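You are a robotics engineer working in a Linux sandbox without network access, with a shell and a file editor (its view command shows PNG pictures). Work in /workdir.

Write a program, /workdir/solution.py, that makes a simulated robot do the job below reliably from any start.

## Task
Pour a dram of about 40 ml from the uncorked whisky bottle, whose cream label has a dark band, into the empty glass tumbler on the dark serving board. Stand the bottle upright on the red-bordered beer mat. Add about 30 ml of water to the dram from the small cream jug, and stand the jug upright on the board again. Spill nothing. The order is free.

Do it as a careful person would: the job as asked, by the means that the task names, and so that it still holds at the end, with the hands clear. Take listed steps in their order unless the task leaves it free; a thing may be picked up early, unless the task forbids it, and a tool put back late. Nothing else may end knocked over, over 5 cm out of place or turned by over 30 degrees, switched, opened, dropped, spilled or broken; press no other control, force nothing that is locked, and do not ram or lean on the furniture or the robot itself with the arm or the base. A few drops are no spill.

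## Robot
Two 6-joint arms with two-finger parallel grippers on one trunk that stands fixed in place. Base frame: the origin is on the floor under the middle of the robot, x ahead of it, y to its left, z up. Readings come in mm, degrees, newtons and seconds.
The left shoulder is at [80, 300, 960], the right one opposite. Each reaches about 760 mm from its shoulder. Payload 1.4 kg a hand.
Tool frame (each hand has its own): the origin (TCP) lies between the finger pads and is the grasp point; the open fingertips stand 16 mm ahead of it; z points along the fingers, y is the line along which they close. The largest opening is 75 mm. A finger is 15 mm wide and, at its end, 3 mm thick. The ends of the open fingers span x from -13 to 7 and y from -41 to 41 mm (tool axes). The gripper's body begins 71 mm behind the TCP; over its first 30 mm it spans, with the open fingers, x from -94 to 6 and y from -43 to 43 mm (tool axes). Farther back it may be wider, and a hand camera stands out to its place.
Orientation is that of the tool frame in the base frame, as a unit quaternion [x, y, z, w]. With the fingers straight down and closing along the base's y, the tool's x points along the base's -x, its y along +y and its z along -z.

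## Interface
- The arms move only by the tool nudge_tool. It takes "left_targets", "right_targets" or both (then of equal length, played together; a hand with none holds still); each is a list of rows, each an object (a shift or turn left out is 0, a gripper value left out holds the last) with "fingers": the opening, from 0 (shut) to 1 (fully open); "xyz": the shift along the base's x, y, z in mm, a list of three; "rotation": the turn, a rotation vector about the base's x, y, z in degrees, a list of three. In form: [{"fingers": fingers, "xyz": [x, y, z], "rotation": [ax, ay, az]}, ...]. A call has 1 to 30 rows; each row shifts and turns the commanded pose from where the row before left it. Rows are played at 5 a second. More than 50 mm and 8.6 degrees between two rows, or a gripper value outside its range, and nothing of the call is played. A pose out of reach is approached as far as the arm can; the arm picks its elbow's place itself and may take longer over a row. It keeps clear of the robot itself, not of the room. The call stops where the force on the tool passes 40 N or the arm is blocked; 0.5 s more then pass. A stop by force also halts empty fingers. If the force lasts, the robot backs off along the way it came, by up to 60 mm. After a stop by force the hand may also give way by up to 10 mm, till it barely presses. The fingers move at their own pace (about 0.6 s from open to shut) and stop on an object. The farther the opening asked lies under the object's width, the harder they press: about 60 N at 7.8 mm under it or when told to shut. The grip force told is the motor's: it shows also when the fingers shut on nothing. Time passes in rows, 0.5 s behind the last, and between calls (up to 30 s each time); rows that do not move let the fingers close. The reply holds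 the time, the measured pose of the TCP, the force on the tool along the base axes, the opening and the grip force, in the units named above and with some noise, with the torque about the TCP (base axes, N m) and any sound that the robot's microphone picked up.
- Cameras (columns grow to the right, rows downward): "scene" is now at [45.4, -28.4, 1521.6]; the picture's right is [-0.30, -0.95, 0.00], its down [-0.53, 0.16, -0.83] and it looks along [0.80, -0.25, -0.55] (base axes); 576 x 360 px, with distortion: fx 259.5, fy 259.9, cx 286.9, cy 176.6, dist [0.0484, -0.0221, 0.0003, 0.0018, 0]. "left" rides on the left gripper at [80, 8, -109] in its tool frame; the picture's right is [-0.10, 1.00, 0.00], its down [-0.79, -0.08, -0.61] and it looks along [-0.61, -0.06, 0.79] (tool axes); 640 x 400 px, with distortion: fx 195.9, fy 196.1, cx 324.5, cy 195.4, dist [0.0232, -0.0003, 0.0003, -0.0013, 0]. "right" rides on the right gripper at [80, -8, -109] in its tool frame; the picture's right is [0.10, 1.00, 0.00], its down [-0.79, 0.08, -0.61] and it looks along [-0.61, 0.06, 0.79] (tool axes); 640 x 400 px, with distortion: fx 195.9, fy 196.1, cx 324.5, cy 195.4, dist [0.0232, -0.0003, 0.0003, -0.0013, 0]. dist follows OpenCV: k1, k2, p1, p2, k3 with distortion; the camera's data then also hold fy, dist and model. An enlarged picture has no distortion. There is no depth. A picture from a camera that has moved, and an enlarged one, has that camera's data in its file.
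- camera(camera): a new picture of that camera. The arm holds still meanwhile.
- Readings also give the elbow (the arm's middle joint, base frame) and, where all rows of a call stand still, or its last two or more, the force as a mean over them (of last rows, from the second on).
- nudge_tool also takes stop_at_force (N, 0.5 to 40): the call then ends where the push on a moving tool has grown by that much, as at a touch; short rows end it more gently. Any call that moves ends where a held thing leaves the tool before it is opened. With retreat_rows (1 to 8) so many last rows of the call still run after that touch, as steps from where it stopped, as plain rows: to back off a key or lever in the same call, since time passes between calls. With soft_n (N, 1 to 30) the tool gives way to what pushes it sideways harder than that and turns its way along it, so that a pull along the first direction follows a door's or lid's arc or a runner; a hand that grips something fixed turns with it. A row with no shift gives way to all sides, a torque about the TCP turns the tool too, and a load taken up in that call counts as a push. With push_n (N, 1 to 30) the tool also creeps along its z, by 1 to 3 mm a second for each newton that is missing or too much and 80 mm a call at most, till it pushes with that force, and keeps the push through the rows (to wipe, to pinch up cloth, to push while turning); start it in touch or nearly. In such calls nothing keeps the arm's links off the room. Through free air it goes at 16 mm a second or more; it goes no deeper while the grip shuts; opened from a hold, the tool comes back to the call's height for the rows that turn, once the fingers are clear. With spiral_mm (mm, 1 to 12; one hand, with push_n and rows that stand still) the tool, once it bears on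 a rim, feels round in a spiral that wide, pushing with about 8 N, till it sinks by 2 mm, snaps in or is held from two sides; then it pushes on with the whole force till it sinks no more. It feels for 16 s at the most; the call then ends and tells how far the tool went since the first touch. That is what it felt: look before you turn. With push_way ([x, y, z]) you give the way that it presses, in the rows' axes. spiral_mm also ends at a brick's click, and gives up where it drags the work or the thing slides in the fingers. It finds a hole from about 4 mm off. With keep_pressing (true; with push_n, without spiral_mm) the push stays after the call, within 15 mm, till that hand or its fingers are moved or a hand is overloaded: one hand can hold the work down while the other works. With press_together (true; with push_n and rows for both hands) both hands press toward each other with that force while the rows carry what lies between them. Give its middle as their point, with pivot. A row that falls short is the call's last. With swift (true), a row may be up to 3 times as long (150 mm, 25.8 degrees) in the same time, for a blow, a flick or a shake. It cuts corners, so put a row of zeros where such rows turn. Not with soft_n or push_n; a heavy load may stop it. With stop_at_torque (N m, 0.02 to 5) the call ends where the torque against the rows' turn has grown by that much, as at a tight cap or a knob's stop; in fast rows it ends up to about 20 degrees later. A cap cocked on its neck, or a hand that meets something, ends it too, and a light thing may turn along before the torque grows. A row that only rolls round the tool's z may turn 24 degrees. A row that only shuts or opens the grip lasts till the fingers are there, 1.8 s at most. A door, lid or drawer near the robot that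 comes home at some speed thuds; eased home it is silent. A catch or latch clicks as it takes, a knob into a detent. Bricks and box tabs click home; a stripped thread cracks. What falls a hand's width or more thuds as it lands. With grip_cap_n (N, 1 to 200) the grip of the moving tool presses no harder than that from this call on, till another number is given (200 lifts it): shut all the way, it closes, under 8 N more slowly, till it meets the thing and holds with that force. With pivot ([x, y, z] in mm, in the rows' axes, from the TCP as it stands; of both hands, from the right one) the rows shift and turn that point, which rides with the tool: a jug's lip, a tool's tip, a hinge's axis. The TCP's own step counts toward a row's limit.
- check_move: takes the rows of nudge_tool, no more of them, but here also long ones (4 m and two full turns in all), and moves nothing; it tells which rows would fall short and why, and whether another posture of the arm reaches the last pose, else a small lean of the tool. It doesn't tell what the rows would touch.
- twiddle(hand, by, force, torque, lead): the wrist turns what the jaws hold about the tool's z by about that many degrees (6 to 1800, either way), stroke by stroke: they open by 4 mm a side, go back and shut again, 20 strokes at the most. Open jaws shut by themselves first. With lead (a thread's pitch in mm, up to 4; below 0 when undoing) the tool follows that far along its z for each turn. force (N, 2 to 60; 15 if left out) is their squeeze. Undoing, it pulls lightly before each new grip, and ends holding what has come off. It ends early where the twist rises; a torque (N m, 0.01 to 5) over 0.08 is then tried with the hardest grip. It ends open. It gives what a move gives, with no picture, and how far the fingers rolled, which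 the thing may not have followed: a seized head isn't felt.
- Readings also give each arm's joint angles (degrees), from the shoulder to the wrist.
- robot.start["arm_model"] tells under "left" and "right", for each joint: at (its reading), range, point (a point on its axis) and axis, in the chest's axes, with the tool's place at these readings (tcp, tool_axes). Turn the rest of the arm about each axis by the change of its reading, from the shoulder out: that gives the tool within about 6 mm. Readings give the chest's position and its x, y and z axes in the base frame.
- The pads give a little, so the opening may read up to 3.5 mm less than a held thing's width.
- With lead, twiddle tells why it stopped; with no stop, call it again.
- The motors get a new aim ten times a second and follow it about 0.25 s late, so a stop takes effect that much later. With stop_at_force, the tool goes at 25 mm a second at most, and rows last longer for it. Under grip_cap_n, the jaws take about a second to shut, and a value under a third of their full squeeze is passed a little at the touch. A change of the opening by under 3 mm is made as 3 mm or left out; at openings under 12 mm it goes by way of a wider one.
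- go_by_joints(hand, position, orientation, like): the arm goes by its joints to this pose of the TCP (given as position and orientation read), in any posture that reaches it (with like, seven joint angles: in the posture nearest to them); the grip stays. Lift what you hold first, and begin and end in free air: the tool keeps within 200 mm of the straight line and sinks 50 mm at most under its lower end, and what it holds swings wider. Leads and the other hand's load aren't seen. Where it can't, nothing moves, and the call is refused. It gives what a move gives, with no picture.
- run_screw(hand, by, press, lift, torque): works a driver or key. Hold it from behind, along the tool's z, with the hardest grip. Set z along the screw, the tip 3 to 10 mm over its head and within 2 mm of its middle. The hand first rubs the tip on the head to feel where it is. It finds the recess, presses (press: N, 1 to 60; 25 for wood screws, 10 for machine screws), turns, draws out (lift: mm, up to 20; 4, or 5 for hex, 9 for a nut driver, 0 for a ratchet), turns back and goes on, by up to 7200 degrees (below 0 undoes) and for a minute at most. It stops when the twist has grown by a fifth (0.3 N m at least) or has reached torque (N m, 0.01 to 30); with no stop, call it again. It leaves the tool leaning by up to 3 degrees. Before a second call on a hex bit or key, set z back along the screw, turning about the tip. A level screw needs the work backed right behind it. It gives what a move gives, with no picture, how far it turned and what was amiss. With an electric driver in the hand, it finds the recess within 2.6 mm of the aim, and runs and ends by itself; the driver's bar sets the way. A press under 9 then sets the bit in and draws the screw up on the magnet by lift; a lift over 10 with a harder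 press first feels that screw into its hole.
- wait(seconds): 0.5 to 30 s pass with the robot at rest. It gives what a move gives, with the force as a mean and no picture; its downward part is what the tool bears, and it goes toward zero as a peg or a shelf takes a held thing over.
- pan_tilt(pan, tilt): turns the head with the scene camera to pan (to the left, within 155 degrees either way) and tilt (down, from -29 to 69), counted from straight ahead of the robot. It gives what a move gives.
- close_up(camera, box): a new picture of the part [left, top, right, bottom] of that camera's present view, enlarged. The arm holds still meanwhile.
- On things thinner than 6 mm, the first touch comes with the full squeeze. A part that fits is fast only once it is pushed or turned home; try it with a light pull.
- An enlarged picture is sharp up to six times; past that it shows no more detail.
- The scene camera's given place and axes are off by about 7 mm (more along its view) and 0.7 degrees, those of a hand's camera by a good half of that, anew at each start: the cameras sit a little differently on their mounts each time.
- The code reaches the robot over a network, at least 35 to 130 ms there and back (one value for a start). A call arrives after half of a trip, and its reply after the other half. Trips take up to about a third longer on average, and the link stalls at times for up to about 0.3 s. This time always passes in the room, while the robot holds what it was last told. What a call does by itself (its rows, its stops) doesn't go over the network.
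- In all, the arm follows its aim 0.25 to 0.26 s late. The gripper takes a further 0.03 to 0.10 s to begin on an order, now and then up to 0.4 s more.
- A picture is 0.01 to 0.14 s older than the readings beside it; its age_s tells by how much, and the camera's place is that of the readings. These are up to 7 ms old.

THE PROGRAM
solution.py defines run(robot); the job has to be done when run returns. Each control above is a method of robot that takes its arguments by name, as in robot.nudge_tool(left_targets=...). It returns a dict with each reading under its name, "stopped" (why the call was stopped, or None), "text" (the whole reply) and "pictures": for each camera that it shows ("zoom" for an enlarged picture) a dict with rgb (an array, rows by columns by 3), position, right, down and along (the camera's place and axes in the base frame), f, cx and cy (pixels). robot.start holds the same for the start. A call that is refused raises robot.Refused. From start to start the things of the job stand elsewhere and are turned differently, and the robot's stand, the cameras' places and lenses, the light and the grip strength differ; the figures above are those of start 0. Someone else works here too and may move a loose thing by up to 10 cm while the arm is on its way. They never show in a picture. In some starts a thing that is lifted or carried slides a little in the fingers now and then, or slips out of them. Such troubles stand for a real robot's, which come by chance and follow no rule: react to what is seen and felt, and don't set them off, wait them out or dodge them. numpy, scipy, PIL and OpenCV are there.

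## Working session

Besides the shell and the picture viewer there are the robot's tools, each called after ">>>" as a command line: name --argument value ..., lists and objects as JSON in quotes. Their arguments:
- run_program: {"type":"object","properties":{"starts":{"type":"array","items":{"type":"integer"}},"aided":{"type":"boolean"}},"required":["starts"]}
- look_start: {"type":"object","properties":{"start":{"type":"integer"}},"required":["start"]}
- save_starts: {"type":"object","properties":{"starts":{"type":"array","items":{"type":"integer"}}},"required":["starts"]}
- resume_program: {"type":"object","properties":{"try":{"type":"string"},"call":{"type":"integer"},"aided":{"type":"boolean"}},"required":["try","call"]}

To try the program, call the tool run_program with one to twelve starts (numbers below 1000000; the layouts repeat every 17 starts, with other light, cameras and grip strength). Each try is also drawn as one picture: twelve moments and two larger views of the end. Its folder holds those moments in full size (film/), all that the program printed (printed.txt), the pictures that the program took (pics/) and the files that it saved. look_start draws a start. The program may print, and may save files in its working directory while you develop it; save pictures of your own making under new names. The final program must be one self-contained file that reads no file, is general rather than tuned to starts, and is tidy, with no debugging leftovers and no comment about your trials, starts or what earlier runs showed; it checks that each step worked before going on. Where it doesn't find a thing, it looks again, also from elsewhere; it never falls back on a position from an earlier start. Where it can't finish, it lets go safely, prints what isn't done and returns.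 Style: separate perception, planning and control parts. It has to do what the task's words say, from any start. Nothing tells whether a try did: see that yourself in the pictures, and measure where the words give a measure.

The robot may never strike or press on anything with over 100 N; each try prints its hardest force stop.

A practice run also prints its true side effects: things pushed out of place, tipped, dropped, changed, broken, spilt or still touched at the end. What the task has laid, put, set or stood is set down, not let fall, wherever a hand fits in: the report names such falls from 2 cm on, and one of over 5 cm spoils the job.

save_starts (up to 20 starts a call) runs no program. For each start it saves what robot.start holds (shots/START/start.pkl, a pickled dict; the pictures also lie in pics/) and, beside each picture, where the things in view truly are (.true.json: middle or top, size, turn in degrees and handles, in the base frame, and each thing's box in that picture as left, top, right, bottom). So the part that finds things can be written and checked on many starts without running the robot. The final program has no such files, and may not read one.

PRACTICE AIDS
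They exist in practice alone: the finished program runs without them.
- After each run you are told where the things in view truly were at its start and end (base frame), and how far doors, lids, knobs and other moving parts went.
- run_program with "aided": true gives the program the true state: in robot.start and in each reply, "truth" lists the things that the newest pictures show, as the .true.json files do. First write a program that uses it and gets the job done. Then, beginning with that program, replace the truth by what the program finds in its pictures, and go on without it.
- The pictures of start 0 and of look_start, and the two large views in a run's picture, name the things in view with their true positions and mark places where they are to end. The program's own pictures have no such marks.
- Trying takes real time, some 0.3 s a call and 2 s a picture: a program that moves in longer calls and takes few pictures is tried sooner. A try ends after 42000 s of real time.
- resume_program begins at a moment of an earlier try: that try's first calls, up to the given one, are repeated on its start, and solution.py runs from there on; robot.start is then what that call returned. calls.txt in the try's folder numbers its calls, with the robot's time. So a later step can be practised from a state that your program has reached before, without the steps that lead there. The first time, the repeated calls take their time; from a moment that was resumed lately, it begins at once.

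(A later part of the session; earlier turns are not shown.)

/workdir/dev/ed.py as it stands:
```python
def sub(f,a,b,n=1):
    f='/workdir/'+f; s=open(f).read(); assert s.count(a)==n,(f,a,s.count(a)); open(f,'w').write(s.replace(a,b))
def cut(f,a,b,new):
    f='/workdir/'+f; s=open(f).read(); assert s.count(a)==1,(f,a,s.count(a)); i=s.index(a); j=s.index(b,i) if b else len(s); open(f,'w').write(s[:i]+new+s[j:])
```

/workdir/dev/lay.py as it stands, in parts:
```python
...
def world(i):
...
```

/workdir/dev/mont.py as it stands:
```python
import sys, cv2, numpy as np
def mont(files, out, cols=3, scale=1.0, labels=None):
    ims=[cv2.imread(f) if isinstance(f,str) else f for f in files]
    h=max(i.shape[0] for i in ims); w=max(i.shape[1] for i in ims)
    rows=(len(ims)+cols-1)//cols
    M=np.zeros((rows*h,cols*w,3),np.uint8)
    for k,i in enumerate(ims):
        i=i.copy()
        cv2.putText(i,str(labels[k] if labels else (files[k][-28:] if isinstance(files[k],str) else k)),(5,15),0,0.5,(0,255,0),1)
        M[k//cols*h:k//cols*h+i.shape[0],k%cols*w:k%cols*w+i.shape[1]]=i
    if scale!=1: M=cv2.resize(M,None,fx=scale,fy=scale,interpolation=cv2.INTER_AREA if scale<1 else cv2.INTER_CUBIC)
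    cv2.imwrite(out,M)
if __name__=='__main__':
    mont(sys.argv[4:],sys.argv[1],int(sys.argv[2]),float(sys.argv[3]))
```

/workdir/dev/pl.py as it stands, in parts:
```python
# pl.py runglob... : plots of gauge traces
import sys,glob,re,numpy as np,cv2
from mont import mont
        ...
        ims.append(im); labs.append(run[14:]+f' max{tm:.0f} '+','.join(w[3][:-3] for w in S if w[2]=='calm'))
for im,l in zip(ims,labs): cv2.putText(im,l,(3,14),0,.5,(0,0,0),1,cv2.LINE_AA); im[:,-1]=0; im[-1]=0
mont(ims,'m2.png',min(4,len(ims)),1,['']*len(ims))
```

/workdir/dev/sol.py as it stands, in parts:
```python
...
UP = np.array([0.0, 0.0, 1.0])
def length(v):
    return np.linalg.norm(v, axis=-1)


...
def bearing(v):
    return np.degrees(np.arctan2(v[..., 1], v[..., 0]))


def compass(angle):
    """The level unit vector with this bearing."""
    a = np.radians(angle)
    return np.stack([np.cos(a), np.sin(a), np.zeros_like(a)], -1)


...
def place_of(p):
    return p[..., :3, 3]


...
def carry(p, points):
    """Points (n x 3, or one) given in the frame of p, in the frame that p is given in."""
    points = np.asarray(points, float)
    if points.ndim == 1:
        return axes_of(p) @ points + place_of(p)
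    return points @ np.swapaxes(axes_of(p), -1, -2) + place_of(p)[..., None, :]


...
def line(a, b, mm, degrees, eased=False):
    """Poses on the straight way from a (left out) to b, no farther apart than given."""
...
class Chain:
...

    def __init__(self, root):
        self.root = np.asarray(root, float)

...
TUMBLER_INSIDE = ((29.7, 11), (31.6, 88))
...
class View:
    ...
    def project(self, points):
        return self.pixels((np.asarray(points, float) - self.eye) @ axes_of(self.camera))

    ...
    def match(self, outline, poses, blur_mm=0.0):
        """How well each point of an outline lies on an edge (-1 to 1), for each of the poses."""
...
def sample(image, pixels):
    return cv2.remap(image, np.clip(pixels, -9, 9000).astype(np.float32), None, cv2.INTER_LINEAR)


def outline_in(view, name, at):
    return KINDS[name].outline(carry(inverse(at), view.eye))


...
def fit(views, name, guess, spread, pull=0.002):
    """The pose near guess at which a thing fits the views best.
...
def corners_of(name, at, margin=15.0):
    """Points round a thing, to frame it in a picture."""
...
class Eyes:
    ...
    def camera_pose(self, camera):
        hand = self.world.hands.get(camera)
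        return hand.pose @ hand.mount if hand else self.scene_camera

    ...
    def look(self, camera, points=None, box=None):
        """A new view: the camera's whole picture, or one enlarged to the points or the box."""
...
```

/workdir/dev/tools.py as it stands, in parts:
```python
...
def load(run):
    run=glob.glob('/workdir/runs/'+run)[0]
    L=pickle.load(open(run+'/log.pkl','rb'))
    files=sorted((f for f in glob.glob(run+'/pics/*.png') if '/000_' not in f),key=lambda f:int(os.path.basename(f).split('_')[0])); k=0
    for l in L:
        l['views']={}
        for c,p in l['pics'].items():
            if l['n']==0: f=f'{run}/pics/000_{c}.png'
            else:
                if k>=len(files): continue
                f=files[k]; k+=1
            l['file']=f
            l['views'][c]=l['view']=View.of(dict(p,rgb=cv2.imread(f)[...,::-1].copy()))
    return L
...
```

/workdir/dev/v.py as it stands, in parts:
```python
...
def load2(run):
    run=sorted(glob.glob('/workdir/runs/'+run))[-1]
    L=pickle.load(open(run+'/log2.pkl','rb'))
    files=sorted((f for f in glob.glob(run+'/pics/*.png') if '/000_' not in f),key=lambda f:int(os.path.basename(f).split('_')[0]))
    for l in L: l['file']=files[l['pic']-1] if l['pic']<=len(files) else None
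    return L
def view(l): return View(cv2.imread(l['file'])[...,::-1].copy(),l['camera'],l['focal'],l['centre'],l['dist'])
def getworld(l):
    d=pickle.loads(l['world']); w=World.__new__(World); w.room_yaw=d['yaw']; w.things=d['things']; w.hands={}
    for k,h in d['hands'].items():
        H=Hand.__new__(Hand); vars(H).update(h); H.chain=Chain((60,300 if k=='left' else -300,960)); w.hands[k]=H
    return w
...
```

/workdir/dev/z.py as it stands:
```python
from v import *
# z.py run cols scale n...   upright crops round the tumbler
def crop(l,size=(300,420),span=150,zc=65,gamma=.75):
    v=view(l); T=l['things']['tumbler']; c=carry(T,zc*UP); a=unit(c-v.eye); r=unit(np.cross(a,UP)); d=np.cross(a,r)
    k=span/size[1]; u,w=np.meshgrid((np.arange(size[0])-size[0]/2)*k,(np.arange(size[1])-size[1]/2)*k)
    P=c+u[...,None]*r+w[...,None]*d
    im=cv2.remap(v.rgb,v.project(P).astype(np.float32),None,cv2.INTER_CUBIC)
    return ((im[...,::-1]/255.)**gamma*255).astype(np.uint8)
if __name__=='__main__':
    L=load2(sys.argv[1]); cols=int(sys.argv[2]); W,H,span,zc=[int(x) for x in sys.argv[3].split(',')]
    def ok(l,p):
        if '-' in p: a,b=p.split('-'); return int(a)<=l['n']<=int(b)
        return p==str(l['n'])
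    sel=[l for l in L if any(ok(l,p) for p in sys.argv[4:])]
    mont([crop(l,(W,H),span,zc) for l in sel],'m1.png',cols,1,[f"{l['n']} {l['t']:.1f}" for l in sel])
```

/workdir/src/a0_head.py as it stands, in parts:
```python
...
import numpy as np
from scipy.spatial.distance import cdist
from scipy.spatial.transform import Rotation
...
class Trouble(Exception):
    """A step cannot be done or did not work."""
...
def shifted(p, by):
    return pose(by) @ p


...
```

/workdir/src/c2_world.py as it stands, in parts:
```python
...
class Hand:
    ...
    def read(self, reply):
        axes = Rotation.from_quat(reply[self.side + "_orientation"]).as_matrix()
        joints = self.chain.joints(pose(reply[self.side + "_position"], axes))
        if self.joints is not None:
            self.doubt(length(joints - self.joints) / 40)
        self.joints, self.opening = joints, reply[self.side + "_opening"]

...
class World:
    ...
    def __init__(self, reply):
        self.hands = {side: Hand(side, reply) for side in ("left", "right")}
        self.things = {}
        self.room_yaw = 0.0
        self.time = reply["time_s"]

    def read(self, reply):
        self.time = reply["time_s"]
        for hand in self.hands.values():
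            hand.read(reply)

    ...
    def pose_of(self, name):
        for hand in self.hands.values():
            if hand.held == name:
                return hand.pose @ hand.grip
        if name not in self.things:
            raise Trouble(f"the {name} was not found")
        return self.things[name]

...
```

>>> run_program --starts '[19,23,25,29]'

```text
start 19: the program ran to its end; ended at 503 s after 593 calls; force stops 0; side effects: none; picture: runs/019_start19/film.png
truly, at the start (base frame, mm): whisky bottle middle [628.0, 171.0, 1040.0], turned 38.0 degrees; medium tumbler middle [543.0, -18.0, 975.0], turned -69.0 degrees; beer mat middle [505.0, 265.0, 904.0], turned -165.0 degrees; water jug middle [567.0, -167.0, 974.0], turned -97.0 degrees; cork stopper middle [513.0, 357.0, 919.0], turned -84.0 degrees; glass jar middle [579.0, -282.0, 1006.0], turned -84.0 degrees; serving board middle [616.0, -151.0, 917.0], turned -84.0 degrees; top bar drawer middle [646.0, 516.0, 752.0], slid to 0.0 (shut 0.0, open 415.0); dasher bottle middle [659.0, -83.0, 978.0], turned -84.0 degrees; dasher top middle [659.0, -83.0, 1034.0], turned -84.0 degrees
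truly, at the end (base frame, mm): whisky bottle middle [497.0, 262.0, 1042.0], turned 40.0 degrees; medium tumbler middle [543.0, -18.0, 975.0], turned -69.0 degrees; beer mat middle [505.0, 265.0, 904.0], turned -165.0 degrees; water jug middle [548.0, -167.0, 974.0], turned -130.0 degrees; cork stopper middle [513.0, 357.0, 919.0], turned -84.0 degrees; glass jar middle [579.0, -282.0, 1006.0], turned -84.0 degrees; serving board middle [616.0, -151.0, 917.0], turned -84.0 degrees
truly, parts that move: top bar drawer slides from 0 (shut) to 415 (open) mm: 0 at the start, 0 to 0 on the way, 0 at the end
The tumbler holds 39 ml after pouring from the bottle.
276  234.8 STOPPED stopped in row 7 (right hand): the held thing left the tool; the commanded pose is now the measured one
276 Looking again, as the jug slipped out of the fingers.
The tumbler holds 68 ml after pouring from the jug.
The dram is poured and watered; the bottle and the jug are put away.

start 23: the program ran to its end; ended at 800 s after 788 calls; force stops 0; side effects: none; picture: runs/019_start23/film.png
truly, at the start (base frame, mm): 
truly, at the end (base frame, mm): whisky bottle middle [701.0, 224.0, 1042.0], turned -40.0 degrees; medium tumbler middle [690.0, 31.0, 975.0], turned -143.0 degrees; beer mat middle [707.0, 222.0, 904.0], turned -136.0 degrees; water jug middle [573.0, -138.0, 974.0], turned -149.0 degrees; serving board top [643.0, -122.0, 931.0], turned -86.0 degrees; cork stopper middle [559.0, 389.0, 919.0], turned -86.0 degrees; glass jar middle [602.0, -252.0, 1006.0], turned -86.0 degrees
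truly, parts that move: top bar drawer slides from 0 (shut) to 415 (open) mm: 0 at the start, 0 to 0 on the way, 0 at the end
The tumbler holds 40 ml after pouring from the bottle.
The tumbler holds 69 ml after pouring from the jug.
The dram is poured and watered; the bottle and the jug are put away.

start 25: the program ran to its end; ended at 438 s after 497 calls; force stops 0; side effects: none; picture: runs/019_start25/film.png
truly, at the start (base frame, mm): 
truly, at the end (base frame, mm): whisky bottle middle [620.0, 235.0, 1042.0], turned -64.0 degrees; medium tumbler middle [556.0, -50.0, 975.0], turned 6.0 degrees; beer mat middle [626.0, 235.0, 904.0], turned 154.0 degrees; water jug middle [539.0, -178.0, 974.0], turned 129.0 degrees; serving board top [608.0, -185.0, 931.0], turned -86.0 degrees; cork stopper middle [523.0, 326.0, 919.0], turned -86.0 degrees; glass jar middle [567.0, -314.0, 1006.0], turned -86.0 degrees; serving board middle [608.0, -185.0, 917.0], turned -86.0 degrees; dasher top middle [654.0, -118.0, 1034.0], turned -86.0 degrees; dasher bottle middle [654.0, -118.0, 978.0], turned -86.0 degrees
truly, parts that move: top bar drawer slides from 0 (shut) to 415 (open) mm: 0 at the start, 0 to 0 on the way, 0 at the end; second bar drawer slides from 0 (shut) to 415 (open) mm: 0 at the start, 0 to 0 on the way, 0 at the end
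The tumbler holds 40 ml after pouring from the bottle.
The tumbler holds 81 ml after pouring from the jug.
The dram is poured and watered; the bottle and the jug are put away.

start 29: the program ran to its end; ended at 2022 s after 2805 calls; force stops 0; side effects: none; picture: runs/019_start29/film.png
truly, at the start (base frame, mm): whisky bottle middle [532.0, 109.0, 1040.0], turned -105.0 degrees; medium tumbler middle [679.0, -30.0, 975.0], turned -2.0 degrees; beer mat middle [641.0, 142.0, 904.0], turned 105.0 degrees; water jug middle [563.0, -63.0, 974.0], turned -72.0 degrees; serving board top [610.0, -177.0, 931.0], turned -86.0 degrees; glass jar middle [569.0, -307.0, 1006.0], turned -86.0 degrees; serving board middle [610.0, -177.0, 917.0], turned -86.0 degrees; top bar drawer middle [661.0, 488.0, 752.0], slid to 0.0 (shut 0.0, open 415.0); pint glass middle [716.0, 117.0, 713.0], turned -86.0 degrees; dasher bottle middle [655.0, -111.0, 978.0], turned -86.0 degrees; dasher top middle [655.0, -111.0, 1034.0], turned -86.0 degrees; second bar drawer middle [661.0, 488.0, 615.0], slid to 0.0 (shut 0.0, open 415.0)
truly, at the end (base frame, mm): whisky bottle middle [529.0, 105.0, 1040.0], turned -71.0 degrees; medium tumbler middle [679.0, -30.0, 975.0], turned -2.0 degrees; beer mat middle [640.0, 124.0, 904.0], turned 108.0 degrees; water jug middle [563.0, -63.0, 974.0], turned -72.0 degrees; serving board top [610.0, -177.0, 931.0], turned -86.0 degrees; glass jar middle [569.0, -307.0, 1006.0], turned -86.0 degrees; cork stopper middle [523.0, 333.0, 919.0], turned -86.0 degrees; serving board middle [610.0, -177.0, 917.0], turned -86.0 degrees; dasher top middle [655.0, -111.0, 1034.0], turned -86.0 degrees; dasher bottle middle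 [655.0, -111.0, 978.0], turned -86.0 degrees
truly, parts that move: top bar drawer slides from 0 (shut) to 415 (open) mm: 0 at the start, 0 to 0 on the way, 0 at the end; second bar drawer slides from 0 (shut) to 415 (open) mm: 0 at the start, 0 to 0 on the way, 0 at the end
364 Looking again, as no more comes out of the bottle.
538 Looking again, as no more comes out of the bottle.
712 Looking again, as no more comes out of the bottle.
886 Looking again, as no more comes out of the bottle.
1088 Looking again, as no more comes out of the bottle.
1263 Looking again, as no more comes out of the bottle.
1438 Looking again, as no more comes out of the bottle.
1613 Looking again, as no more comes out of the bottle.
2284 Looking again, as no more comes out of the bottle.
2512 Looking again, as no more comes out of the bottle.
2788 Looking again, as no more comes out of the bottle.
Not done: pour the whisky; stand the bottle on the beer mat; add the water.
```

```bash
cd /workdir/dev; sed -i 's/^for im,l in zip(ims,labs): cv2.putText/ims,labs=ims[:int(os.environ.get("N",24))],labs[:int(os.environ.get("N",24))]\n&/; s/^import sys,/import os,sys,/' pl.py; N=8 python3 pl.py '019*'; grep -E " (calm|pour [0-9]|watch)" ../runs/019_start29/trace.txt | cut -c1-90 | awk '{$2="";printf "%s;",$0}' | cut -c1-1500
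```

```text
32  pour 276.00 0 [42.8 19.6 16.3 14.4 14.1 13.7 13.3] dt 0.01;32  watch [ 531.7 -157.4 1088.1] h38 p28 dt 0.30;61  calm 0.00;193  calm 0.00;217  calm 0.00;251  calm 0.00;281  calm 0.00;332  calm 0.00;372  pour 276.00 0 [42.8 19.6 16.3 14.4 14.1 13.7 13.3] dt 0.01;372  watch [ 486.1 -194. 1109.9] h38 p28 dt 0.38;400  calm 0.00;546  pour 276.00 0 [42.8 19.6 16.3 14.4 14.1 13.7 13.3] dt 0.01;546  watch [ 485.7 -194. 1109.9] h38 p28 dt 0.38;574  calm 0.00;720  pour 276.00 0 [42.8 19.6 16.3 14.4 14.1 13.7 13.3] dt 0.02;720  watch [ 486. -193.9 1109.9] h38 p28 dt 0.37;748  calm 0.00;894  pour 276.00 0 [42.8 19.6 16.3 14.4 14.1 13.7 13.3] dt 0.02;894  watch [ 486. -193.9 1109.9] h38 p28 dt 0.40;922  calm 0.00;948  calm 0.00;1096  pour 276.00 0 [42.8 19.6 16.3 14.4 14.1 13.7 13.3] dt 0.02;1096  watch [ 486.2 -194. 1109.9] h38 p28 dt 0.40;1125  calm 0.00;1271  pour 276.00 0 [42.8 19.6 16.3 14.4 14.1 13.7 13.3] dt 0.02;1271  watch [ 486. -193.7 1109.9] h38 p28 dt 0.39;1300  calm 0.00;1446  pour 276.00 0 [42.8 19.6 16.3 14.4 14.1 13.7 13.3] dt 0.02;1446  watch [ 485.7 -193.9 1109.9] h38 p28 dt 0.40;1475  calm 0.00;1622  pour 276.00 0 [42.8 19.6 16.3 14.4 14.1 13.7 13.3] dt 0.02;1622  watch [ 486.3 -194. 1109.9] h38 p28 dt 0.39;1651  calm 0.00;1778  calm 0.00;1792  calm 0.00;1810  calm 0.00;1827  calm 0.00;1843  calm 0.00;1866  calm 0.00;1878  calm 0.00;1899  calm 0.00;1923  calm 0.00;1954  calm 0.00;1976  calm 0.00;1996  calm 0.00;2026  calm 0.00;2060  calm 0.00;2086  calm 0.00;2346  p
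```

View /workdir/dev/m2.png

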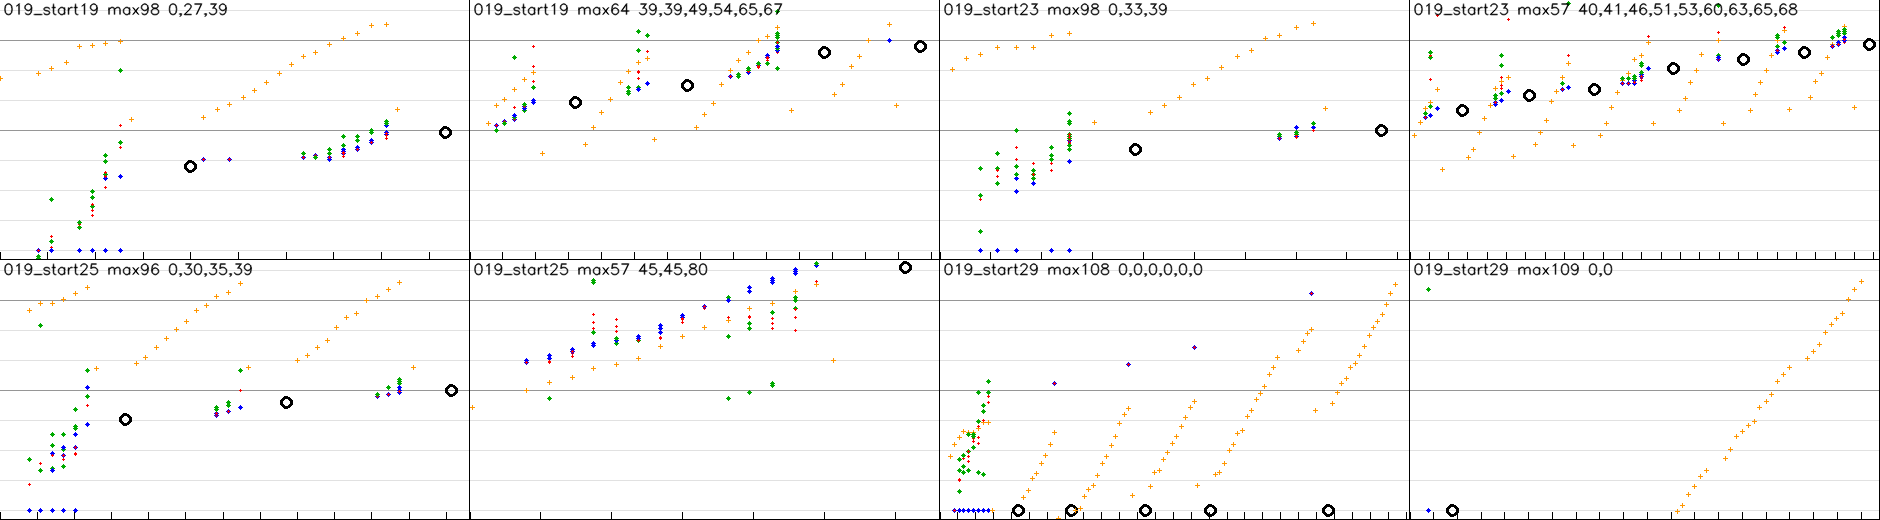

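```bash
cd /workdir/dev; cat > gs.py <<'E'
from z import *
def segments(pat):
    for run in sorted(glob.glob('/workdir/runs/'+pat)):
        if not os.path.exists(run+'/log2.pkl'): continue
        L=load2(os.path.basename(run)); segs=[]
        for l in L:
            if l['tag'].endswith('__init__') and not(segs and segs[-1][-1]['tag'].endswith('__init__')): segs.append([l])
            elif segs and l['tag'].endswith(('filling','calm','__init__')): segs[-1].append(l)
        for S in segs:
            held=[h['held'] for h in pickle.loads(S[0]['world'])['hands'].values() if h['held']][0]
            yield run[14:].replace('start',''),held,S
def calms(S): return [a for a,b in zip(S,S[1:]+[S[0]]) if a['tag'].endswith('calm') and not b['tag'].endswith('calm')]
if __name__=='__main__':
    ims=[];labs=[]
    for run,held,S in list(segments(sys.argv[1]))[int(sys.argv[2]):int(sys.argv[3])]:
        C=calms(S)
        for l in (C[:2]+C[-1:] if len(C)>2 else C):
            e=place_of(l['camera'])-carry(l['things']['tumbler'],25*UP)
            ims.append(crop(l,(270,330),105,40)); labs.append(f"{run} {held[0]} {l['n']} {length(e):.0f} {np.degrees(np.arcsin(e[2]/length(e))):.0f} {bearing(e):.0f}")
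    mont(ims,'m1.png',7,1,labs)
E
python3 gs.py '019*' 2 8
```

```text
(no output)
```

View /workdir/dev/m1.png

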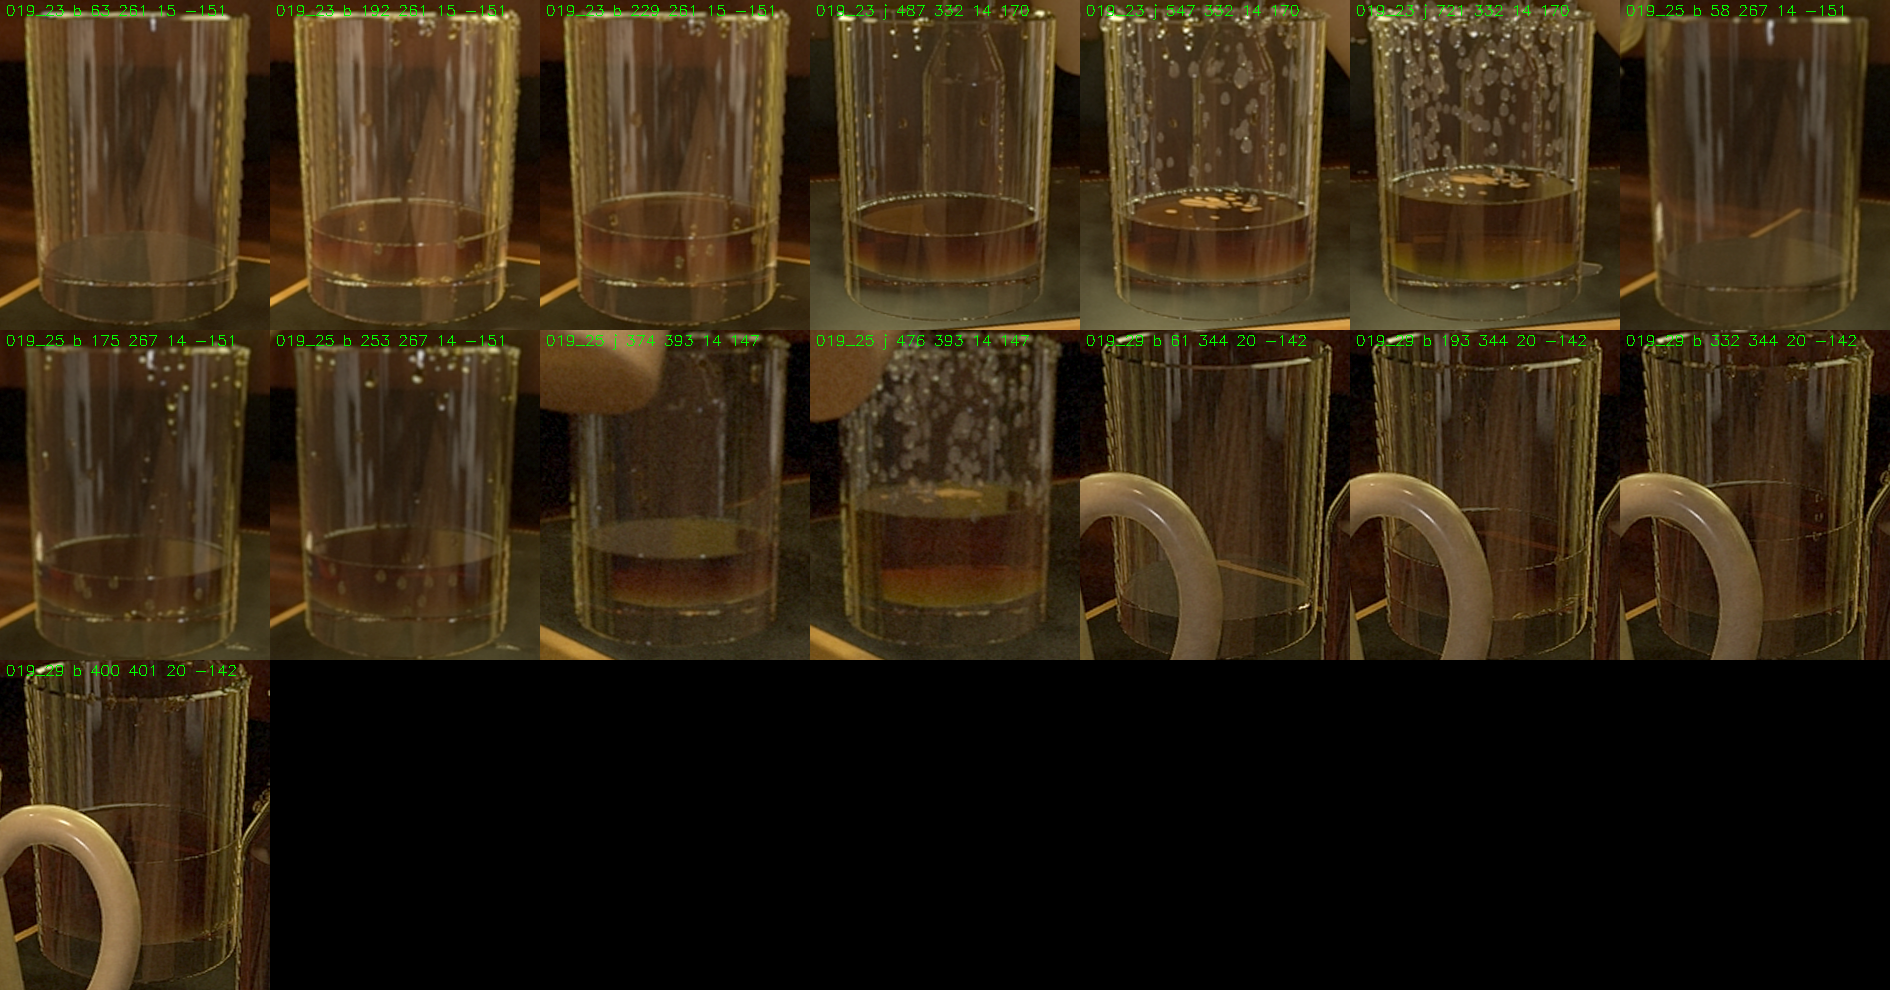

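```bash
cd /workdir/dev; cat > gd.py <<'E'
from gs import *
# build dataset of unrolled walls
H=np.arange(-4,60,.25); R=np.interp(H,*np.transpose(TUMBLER_INSIDE)[::-1])
D=pickle.load(open('G.pkl','rb')) if os.path.exists('G.pkl') else {}
for pat in sys.argv[1:]:
  cnt={}
  for run,held,S in segments(pat):
    k=run+held[0]; cnt[k]=cnt.get(k,0)+1
    if cnt[k]>2: continue
    S=[l for l in S if not l['tag'].endswith('__init__') or l is S[0]]
    v=view(S[0]); T=S[0]['things']['tumbler']; near=bearing(v.eye-place_of(T)); axis=place_of(T)+H[:,None,None]*UP
    W=v.project(axis+np.multiply.outer(R,compass(near+np.r_[-60:61,120:241])))
    D[k+str(cnt[k])]=dict(log=S[0],n=[l['n'] for l in S],calm=[not l['tag'].endswith('filling') for l in S],U=np.array([sample(view(l).rgb,W) for l in S]))
pickle.dump(D,open('G.pkl','wb')); print({k:len(d['n']) for k,d in D.items()})
E
python3 gd.py '01[789]*'; cat > g8.py <<'E'
from tools import *
D=pickle.load(open('G.pkl','rb')); H=np.arange(-4,60,.25)
ims=[];labs=[]
for k,d in D.items():
    S=np.log(d['U'].astype(np.float32)+14)[...,1]
    S=np.array([cv2.GaussianBlur(s,(0,0),2.5,sigmaY=1.6) for s in S])
    g=np.gradient(S,.25,axis=1)
    near=np.tanh(g[:,:,5:116]/.12).mean(2); far=np.tanh(g[:,:,126:237]/.12).mean(2)
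    if k.endswith('b1'): near,far=near[60:],far[60:]
    im=np.vstack([np.clip(128+128*x.T[::-1]*1.3,0,255) for x in(near,far)]).astype(np.uint8)
    ims.append(cv2.cvtColor(cv2.resize(im,(300,440),interpolation=cv2.INTER_AREA),cv2.COLOR_GRAY2BGR)); labs.append(k)
mont(ims,'m1.png',6,1,labs)
E
python3 g8.py
```

```text
{'017_4b1': 85, '017_4j1': 64, '018_4j1': 69, '019_19b1': 96, '019_19j1': 107, '019_23b1': 90, '019_23j1': 131, '019_25b1': 106, '019_25j1': 66, '019_29b1': 152, '019_29b2': 63}
```

View /workdir/dev/m1.png

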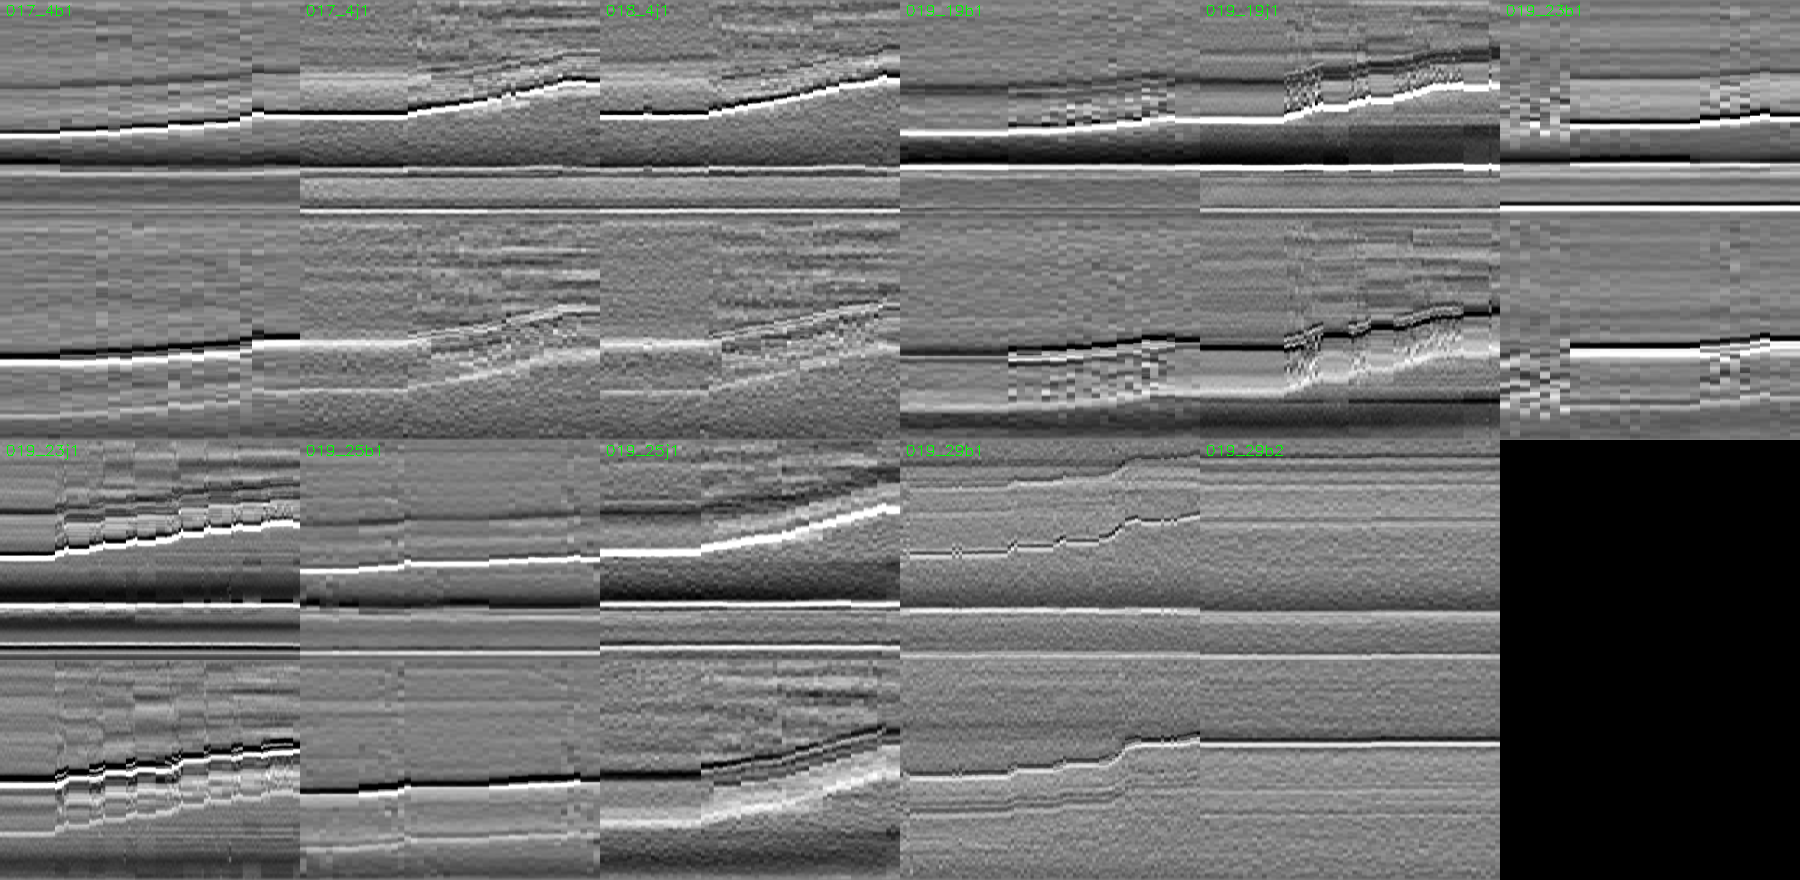

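```bash
cd /workdir/dev; cat > g9.py <<'E'
from tools import *
from scipy.ndimage import maximum_filter1d
D=pickle.load(open('G.pkl','rb')); H=np.arange(-4,60,.25)
for k,d in D.items():
    S=np.log(d['U'].astype(np.float32)+14)[...,1]
    S=np.array([cv2.GaussianBlur(s,(0,0),3.5,sigmaY=1.4) for s in S])
    g=np.tanh(np.gradient(S,.25,axis=1)/.1)
    near=g[:,:,5:116].mean(2); far=g[:,:,126:237].mean(2)
    sc=near+0.5*np.minimum(maximum_filter1d(np.abs(far),11,axis=1),2*np.maximum(near,0))
    fl=(H>7)&(H<14.5); ft=H<4
    m=near[:3].mean(0); floor=H[fl][m[fl].argmax()]
    sc[:,H<floor+2.5]=0
    b=sc.argmax(1); s1=sc.max(1); s2=np.where(abs(H-H[b][:,None])>2,sc,0).max(1)
    c=np.array(d['calm'])
    print(k,'floor',floor,'%.2f'%m[fl].max(),'foot',H[ft][m[ft].argmax()],'calm:',*{'%.1f'%(H[b[i]]-floor):'%.1f(%.2f/%.2f)'%(H[b[i]]-floor,s1[i],s2[i]) for i in np.flatnonzero(c)}.values())
    if k.endswith('b1'): print('   ',*['%.0f:%.0f'%((H[b[i]]-floor)*2.8,s1[i]*100) for i in range(42,68)])
    else: print('    min',s1.min(),'maxjump',abs(np.diff(H[b])).max())
E
python3 g9.py
```

```text
017_4b1 floor 9.5 0.46 foot -0.5 calm: 13.0(0.31/0.19) 48.8(0.29/0.26) 13.2(0.26/0.23) 10.2(0.30/0.25) 11.0(1.47/0.27) 17.0(1.35/0.44) 16.5(1.47/0.39)
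    33:71 14:81 24:78 11:69 27:57 18:92 24:94 22:78 30:95 34:93 29:78 31:147 31:147 31:147 31:147 31:147 31:147 31:147 31:148 31:147 31:148 31:148 31:146 32:138 32:140 32:144
017_4j1 floor 10.5 0.50 foot -1.5 calm: 15.2(1.30/0.54) 24.5(1.23/0.85)
    min 0.97417796 maxjump 1.5
018_4j1 floor 10.5 0.39 foot -1.5 calm: 15.2(1.26/0.54) 15.0(1.23/0.51) 26.8(1.24/0.75) 26.0(1.26/0.67)
    min 0.9397746 maxjump 1.0
019_19b1 floor 11.0 0.78 foot 0.0 calm: 5.0(0.33/0.27) 5.5(0.41/0.28) 7.5(0.35/0.33) 4.8(0.38/0.29) 10.0(1.27/0.31) 14.5(1.36/0.54) 13.8(1.40/0.36)
    13:40 8:30 16:51 7:54 27:68 17:66 19:76 32:54 32:70 21:76 22:81 27:73 20:68 24:99 38:70 28:135 28:127 28:126 28:127 28:127 28:124 28:127 28:124 28:129 28:129 28:128
019_19j1 floor 11.0 0.98 foot -1.25 calm: 13.5(1.38/0.29) 18.2(1.31/0.46) 17.0(1.43/0.57) 19.8(1.23/0.49) 19.0(1.44/0.52) 24.0(1.22/0.45) 23.0(1.44/0.47) 23.8(1.47/0.64)
    min 1.1221993 maxjump 1.5
019_23b1 floor 11.75 0.39 foot -0.5 calm: 24.5(0.18/0.17) 23.0(0.21/0.17) 38.5(0.19/0.18) 22.8(0.22/0.19) 11.2(1.41/0.43) 14.0(1.43/0.42) 13.5(1.44/0.46)
    13:33 10:81 14:48 15:67 16:93 37:60 20:64 18:118 20:99 17:87 22:110 21:127 20:125 27:81 24:70 27:52 27:64 28:97 25:60 28:62 34:67 33:104 27:99 36:68 32:77 31:139
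019_23j1 floor 11.75 0.96 foot 0.5 calm: 13.8(1.49/0.37) 16.2(1.45/0.67) 15.8(1.50/0.61) 17.2(1.50/0.64) 19.0(1.46/0.53) 18.2(1.50/0.67) 21.2(1.49/0.71) 20.8(1.50/0.67) 22.5(1.49/0.64) 21.8(1.49/0.76) 23.5(1.50/0.51)
    min 1.3579862 maxjump 1.0
019_25b1 floor 9.25 0.51 foot -1.75 calm: 2.5(0.33/0.22) 12.5(1.33/0.24) 15.2(1.40/0.19) 14.5(1.37/0.20) 16.5(1.45/0.29) 15.8(1.37/0.37)
    54:54 29:69 24:63 43:70 15:94 18:116 25:87 24:105 16:81 27:117 30:99 29:91 26:95 33:117 46:90 35:123 35:135 35:133 35:135 35:133 35:134 35:136 35:132 35:136 35:136 35:136
019_25j1 floor 12.0 0.88 foot -0.5 calm: 14.8(1.40/0.40) 27.8(1.25/0.61) 27.2(1.35/0.55)
    min 1.1555207 maxjump 1.5
019_29b1 floor 10.25 0.57 foot -3.0 calm: 36.8(0.29/0.25) 37.5(0.31/0.29) 26.5(0.31/0.30) 26.8(0.29/0.28) 15.8(0.87/0.48) 16.8(0.73/0.56) 16.0(0.92/0.43) 18.8(0.68/0.50) 17.8(0.89/0.78) 20.0(0.78/0.51) 19.5(0.85/0.51) 26.0(0.85/0.41) 25.5(0.99/0.42) 25.2(0.97/0.47)
    50:54 15:55 55:51 19:74 74:51 27:66 62:52 30:72 37:63 35:62 34:63 35:81 34:66 41:65 38:69 27:64 39:88 41:87 38:65 49:78 46:53 44:93 44:91 44:101 44:94 44:95
019_29b2 floor 9.25 0.35 foot -3.25 calm: 28.5(0.67/0.54) 25.5(0.61/0.50) 26.5(0.48/0.46)
    min 0.44092977 maxjump 3.75
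```

```bash
cd /workdir/dev; cat > ../src/d2_gauge.py <<'E'
# ======================================================================================
# Perception: how much is in the tumbler
# ======================================================================================

class Gauge:
    """Reads the level through the tumbler's wall, with a hand's camera that holds still.

    The surface meets the wall in a ring: a light edge on the near side, a glint on the far one.
    Its height is taken from the like edges of the tumbler's floor and foot.
    """

    STEP = 0.25
    HEIGHTS = np.arange(-4, 54, STEP)
    RADII = np.interp(HEIGHTS, *np.transpose(TUMBLER_INSIDE)[::-1])
    FAINT, CLEAR = 0.58, 1.05       # scores of a ring, out of 1.5
    DOUBT_ML = 5.0                  # added to a reading of a stirred surface

    def __init__(self, eyes, side):
        self.eyes, self.side, self.world = eyes, side, eyes.world
        tumbler = self.world.pose_of("tumbler")
        self.frame = corners_of("tumbler", shifted(tumbler, 8 * UP), 22)
        view = eyes.look(side, self.frame)
        self.tumbler = fit([view], "tumbler", tumbler, (2, 2, 0, 0, 0, 0)).pose
        self.outline = outline_in(view, "tumbler", self.tumbler)
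        self.clearness = view.match(self.outline, self.tumbler, 1.0).mean()
        near = bearing(view.eye - place_of(self.tumbler))
        axis = place_of(self.tumbler) + self.HEIGHTS[:, None, None] * UP
        self.walls = [view.project(axis + np.multiply.outer(self.RADII, compass(around)))
                      for around in (near + np.arange(-55, 56), near + np.arange(125, 236))]
        edges = self._edges(self._unroll(view))[0]
        foot, floor = (self.HEIGHTS[(edges - (np.abs(self.HEIGHTS - z) > 3)).argmax()]
                       for z in (-0.5, TUMBLER_INSIDE[0][1]))
        self.floor = np.median([foot + 0.5, floor - TUMBLER_INSIDE[0][1], 0]) + TUMBLER_INSIDE[0][1]
        self.calm_shades, self.grain, self.history = None, 0.0, []

    def _unroll(self, view):
        """The shades along the near and the far wall, a row for each height."""
        shade = np.log(view.rgb[..., 1].astype(np.float32) + 14)
        return np.array([cv2.GaussianBlur(sample(shade, wall), (0, 0), 3.5, sigmaY=1.4)
                         for wall in self.walls])

    def _shades(self):
        view = self.eyes.look(self.side, self.frame)
        if view.match(self.outline, self.tumbler, 1.0).mean() < 0.45 * self.clearness:
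            raise Trouble("the tumbler is not seen where it stood")
        return self._unroll(view)

    def _edges(self, shades):
        return np.tanh(np.gradient(shades, self.STEP, axis=1) / 0.1).mean(2)

    def _ring(self, shades):
        """The volume under the best ring, and that ring's score; no ring gives 0 ml."""
        near, far = self._edges(shades)
        scores = near + np.clip(near, 0, maximum_filter1d(np.abs(far), 11) / 2)
        volumes = (self.HEIGHTS - self.floor) * np.pi * self.RADII * TUMBLER_INSIDE[0][0] / 1000
        scores[volumes < max(7, self.world.volume - 12)] = 0
        return volumes[scores.argmax()] if scores.max() > self.FAINT else 0.0, scores.max()

    def _stir(self, shades, before):
        """How much the picture just over the tumbler's floor differs from an earlier one."""
        return (shades - before)[0, np.abs(self.HEIGHTS - self.floor - 8) < 8].std()

    def calm(self):
        """Wait till the level stands, and give the volume."""
        shades, volumes = [], []
        for _ in range(10):
            self.world.read(self.eyes.robot.wait(seconds=0.6))
            shades.append(self._shades())
            volumes.append(self._ring(shades[-1])[0])
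            if len(volumes) >= 3 and np.ptp(volumes[-3:]) < 1:
                if volumes[-1] == 0 and self.world.volume > 0:
                    break
                self.calm_shades, self.grain, self.history = shades[-1], self._stir(*shades[-2:]), []
                self.calm_volume = self.world.volume = np.mean(volumes[-3:])
                return self.calm_volume
        self.world.poor_views.append(place_of(self.eyes.camera_pose(self.side)))
        raise Trouble("the level in the tumbler cannot be read")

    def filling(self):
        """The volume now and its growth in ml a second; the growth is None before any flow."""
        shades, time = self._shades(), self.world.time
        volume, score = self._ring(shades)
        if volume > self.calm_volume + 1.2:
            self.history.append((time, volume + self.DOUBT_ML * (score < self.CLEAR)))
        recent = [(t - time, v) for t, v in self.history if t > time - 5]
        if len(recent) < 3:
            stirred = self._stir(shades, self.calm_shades) > 1.5 * self.grain + 0.01
            self.calm_shades = shades
            return self.calm_volume, 0.0 if recent or stirred else None
        times, volumes = np.transpose(recent)
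        spread = times - times.mean()
        growth = np.clip(spread @ volumes / (spread @ spread + 3), 0, 8)
        volume = np.median(volumes - growth * times)
        self.world.volume = max(self.world.volume, volumes.min() / 2)
        return volume, growth


E
python3 - <<'E'
from ed import *
sub('src/a0_head.py','from scipy.spatial.distance','from scipy.ndimage import maximum_filter1d\nfrom scipy.spatial.distance')
sub('src/c2_world.py','''        self.room_yaw = 0.0
''','''        self.room_yaw = 0.0
        self.volume = 0.0       # what the tumbler is known to hold at the least
        self.poor_views = []    # places from which its level could not be read
''')
E
cat > gr.py <<'E'
from gs import *
# replay gauge on logged frames
for pat in sys.argv[1:]:
  cnt={}
  for run,held,S in segments(pat):
    k=run+held[0]; cnt[k]=cnt.get(k,0)+1
    if cnt[k]>1: continue
    w=getworld(S[0]); w.volume=0; w.poor_views=[]; w.time=S[0]['t']; cur=[S[0]]
    E=types.SimpleNamespace(world=w,look=lambda *a:view(cur[0]))
    G=Gauge(E,S[0]['cam']); o=[]; sh=[]; last=None
    for l in S[1:]:
        cur[0]=l; w.time=l['t']+.15 if l['t']!=last else w.time+.15; last=l['t']
        if l['tag'].endswith('calm'):
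            sh.append(G._shades())
            if any(l is c for c in calms(S)):
                G.calm_shades,G.grain,G.history=sh[-1],G._stir(*sh[-2:]),[]; G.calm_volume=w.volume=G._ring(sh[-1])[0]; o.append('[%.1f]'%w.volume)
        else:
            v,g=G.filling(); o.append('.' if g is None else '%.0f/%.0f '%(v,g) if held=='bottle' else '%.0f '%v)
    print(k,'floor',G.floor,'grain %.3f'%G.grain,''.join(o)[:420])
E
python3 gr.py '01[789]*'
```

```text
017_4b floor 9.75 grain 0.034 [0.0]....................................0/0 0/0 0/0 37/0 33/0 29/0 29/0 25/0 29/0 27/0 28/0 31/1 32/1 [30.0].........30/0 30/0 31/0 32/0 32/0 32/0 33/1 34/1 34/1 36/1 36/1 36/1 38/1 38/1 39/1 41/2 [45.6]
017_4j floor 10.75 grain 0.026 [42.1]...............42 42 42 45 46 46 48 48 48 49 50 50 51 51 52 53 53 53 57 58 59 63 63 62 63 62 62 62 63 63 64 64 65 68 69 70 70 71 71 [68.5]
018_4j floor 10.5 grain 0.027 [42.8]...43 ............43 .43 43 46 47 47 48 49 50 50 52 52 52 54 54 54 55 56 56 57 58 59 61 61 61 62 63 63 65 65 66 68 69 69 69 69 70 71 71 71 72 [72.9]
019_19b floor 11.0 grain 0.032 [0.0].....................................0/0 0/0 0/0 0/0 0/0 0/0 24/0 23/0 24/0 30/1 26/1 27/0 27/1 28/1 29/1 32/2 [27.9]...........28/0 28/0 30/0 30/0 30/0 30/0 30/0 31/0 31/0 31/0 33/1 33/1 33/1 35/1 35/1 35/1 37/1 38/1 39/2 [38.5]
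019_19j floor 11.0 grain 0.014 [37.8].......................38 38 42 42 43 43 43 44 45 46 48 48 49 [47.8].48 48 48 ..48 48 52 53 53 53 54 [53.5].....53 53 57 57 58 58 59 60 60 61 63 63 64 65 66 66 66 66 67 67 67 67 67 68 [65.0]......65 [67.1]
019_23b floor 11.0 grain 0.059 [0.0]..................0/0 0/0 0/0 0/0 0/0 ...............0/0 0/0 0/0 0/0 23/1 27/5 27/4 25/1 25/1 24/1 24/0 24/0 24/0 26/1 29/2 30/2 34/2 35/3 35/3 35/3 35/3 36/3 36/3 37/3 38/3 [33.6]..........34/0 34/0 37/0 37/0 38/1 39/1 [40.0]
019_23j floor 11.5 grain 0.008 [39.3].................39 39 42 43 44 [44.9]......45 45 47 47 48 48 49 [49.2]......49 49 52 52 [52.1].52 52 ..52 52 54 54 54 54 54 55 55 56 58 [58.5].....59 59 59 [62.1]......62 62 65 65 65 [64.3]..64 ..64 64 66 67 68 68 68 68 68 68 69 69 69 69 [67.1]
019_25b floor 11.0 grain 0.070 [0.0]....................................0/0 0/0 0/0 0/0 0/0 29/1 26/0 24/0 25/0 24/0 22/0 22/0 23/0 24/0 24/0 29/3 33/4 [30.1].........30/0 30/0 31/0 32/0 33/0 33/0 34/1 [35.7].........36/0 36/0 38/0 38/0 38/0 38/0 39/0 39/0 39/0 39/0 39/0 39/0 40/0 [39.2]
019_25j floor 11.0 grain 0.032 [44.2]...............44 44 48 50 50 50 52 52 52 53 54 54 56 56 56 57 57 57 58 58 59 61 62 63 67 67 67 69 70 70 71 72 72 75 75 76 79 79 79 81 [80.1]
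019_29b floor 10.5 grain 0.038 [0.0].....................................0/0 0/0 0/0 0/0 0/0 0/0 0/0 0/0 34/2 36/4 37/4 40/3 40/3 40/3 42/2 43/2 41/1 43/1 45/1 44/1 49/2 49/2 [44.2].......44/0 44/0 [44.9]............45/0 45/0 [49.9]..50/0 50/0 .....50/0 50/0 60/1 [54.2]......54/0 54/0 54/0 54/0 62/0 63/0 64/0 66/1 69/2 70/1 54/0 54/0 77/0 77/0 [71.4]....71/0 71/0 71/0 71/0 71/0 71/0 79/0 80/0 80/0 81/0 81/0 81/0 
```

```bash
cd /workdir/dev; cat > g10.py <<'E'
from tools import *
D=pickle.load(open('G.pkl','rb')); H=np.arange(-4,60,.25)
ims=[];labs=[]
for k,d in D.items():
    if k in('018_4j1','019_29b2'): continue
    c=np.flatnonzero(d['calm']); o=[]
    for idx in (c[:3],c[-3:]):
        U=d['U'][idx].astype(np.float32).mean(0)[:140,:121]
        im=cv2.resize((255*(U[::-1,:,::-1]/U.max())**.7).astype(np.uint8),(150,280))
        g=np.tanh(np.gradient(cv2.GaussianBlur(np.log(U[...,1]+14),(0,0),3.5,sigmaY=1.4),.25,axis=0)/.1)[:,5:116].mean(1)
        p=np.full((280,55,3),255,np.uint8)
        for z in(0,11,25): cv2.line(p,(0,279-int((z+4)*8)),(55,279-int((z+4)*8)),(0,0,255))
        cv2.polylines(p,[np.c_[27+26*g,279-2*np.arange(140)].astype(np.int32)],0,(0,0,0)); o.append(np.hstack([im,p]))
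    ims.append(np.vstack(o)); labs.append(k)
mont(ims,'m1.png',9,1,labs)
E
python3 g10.py
```

```text
(no output)
```

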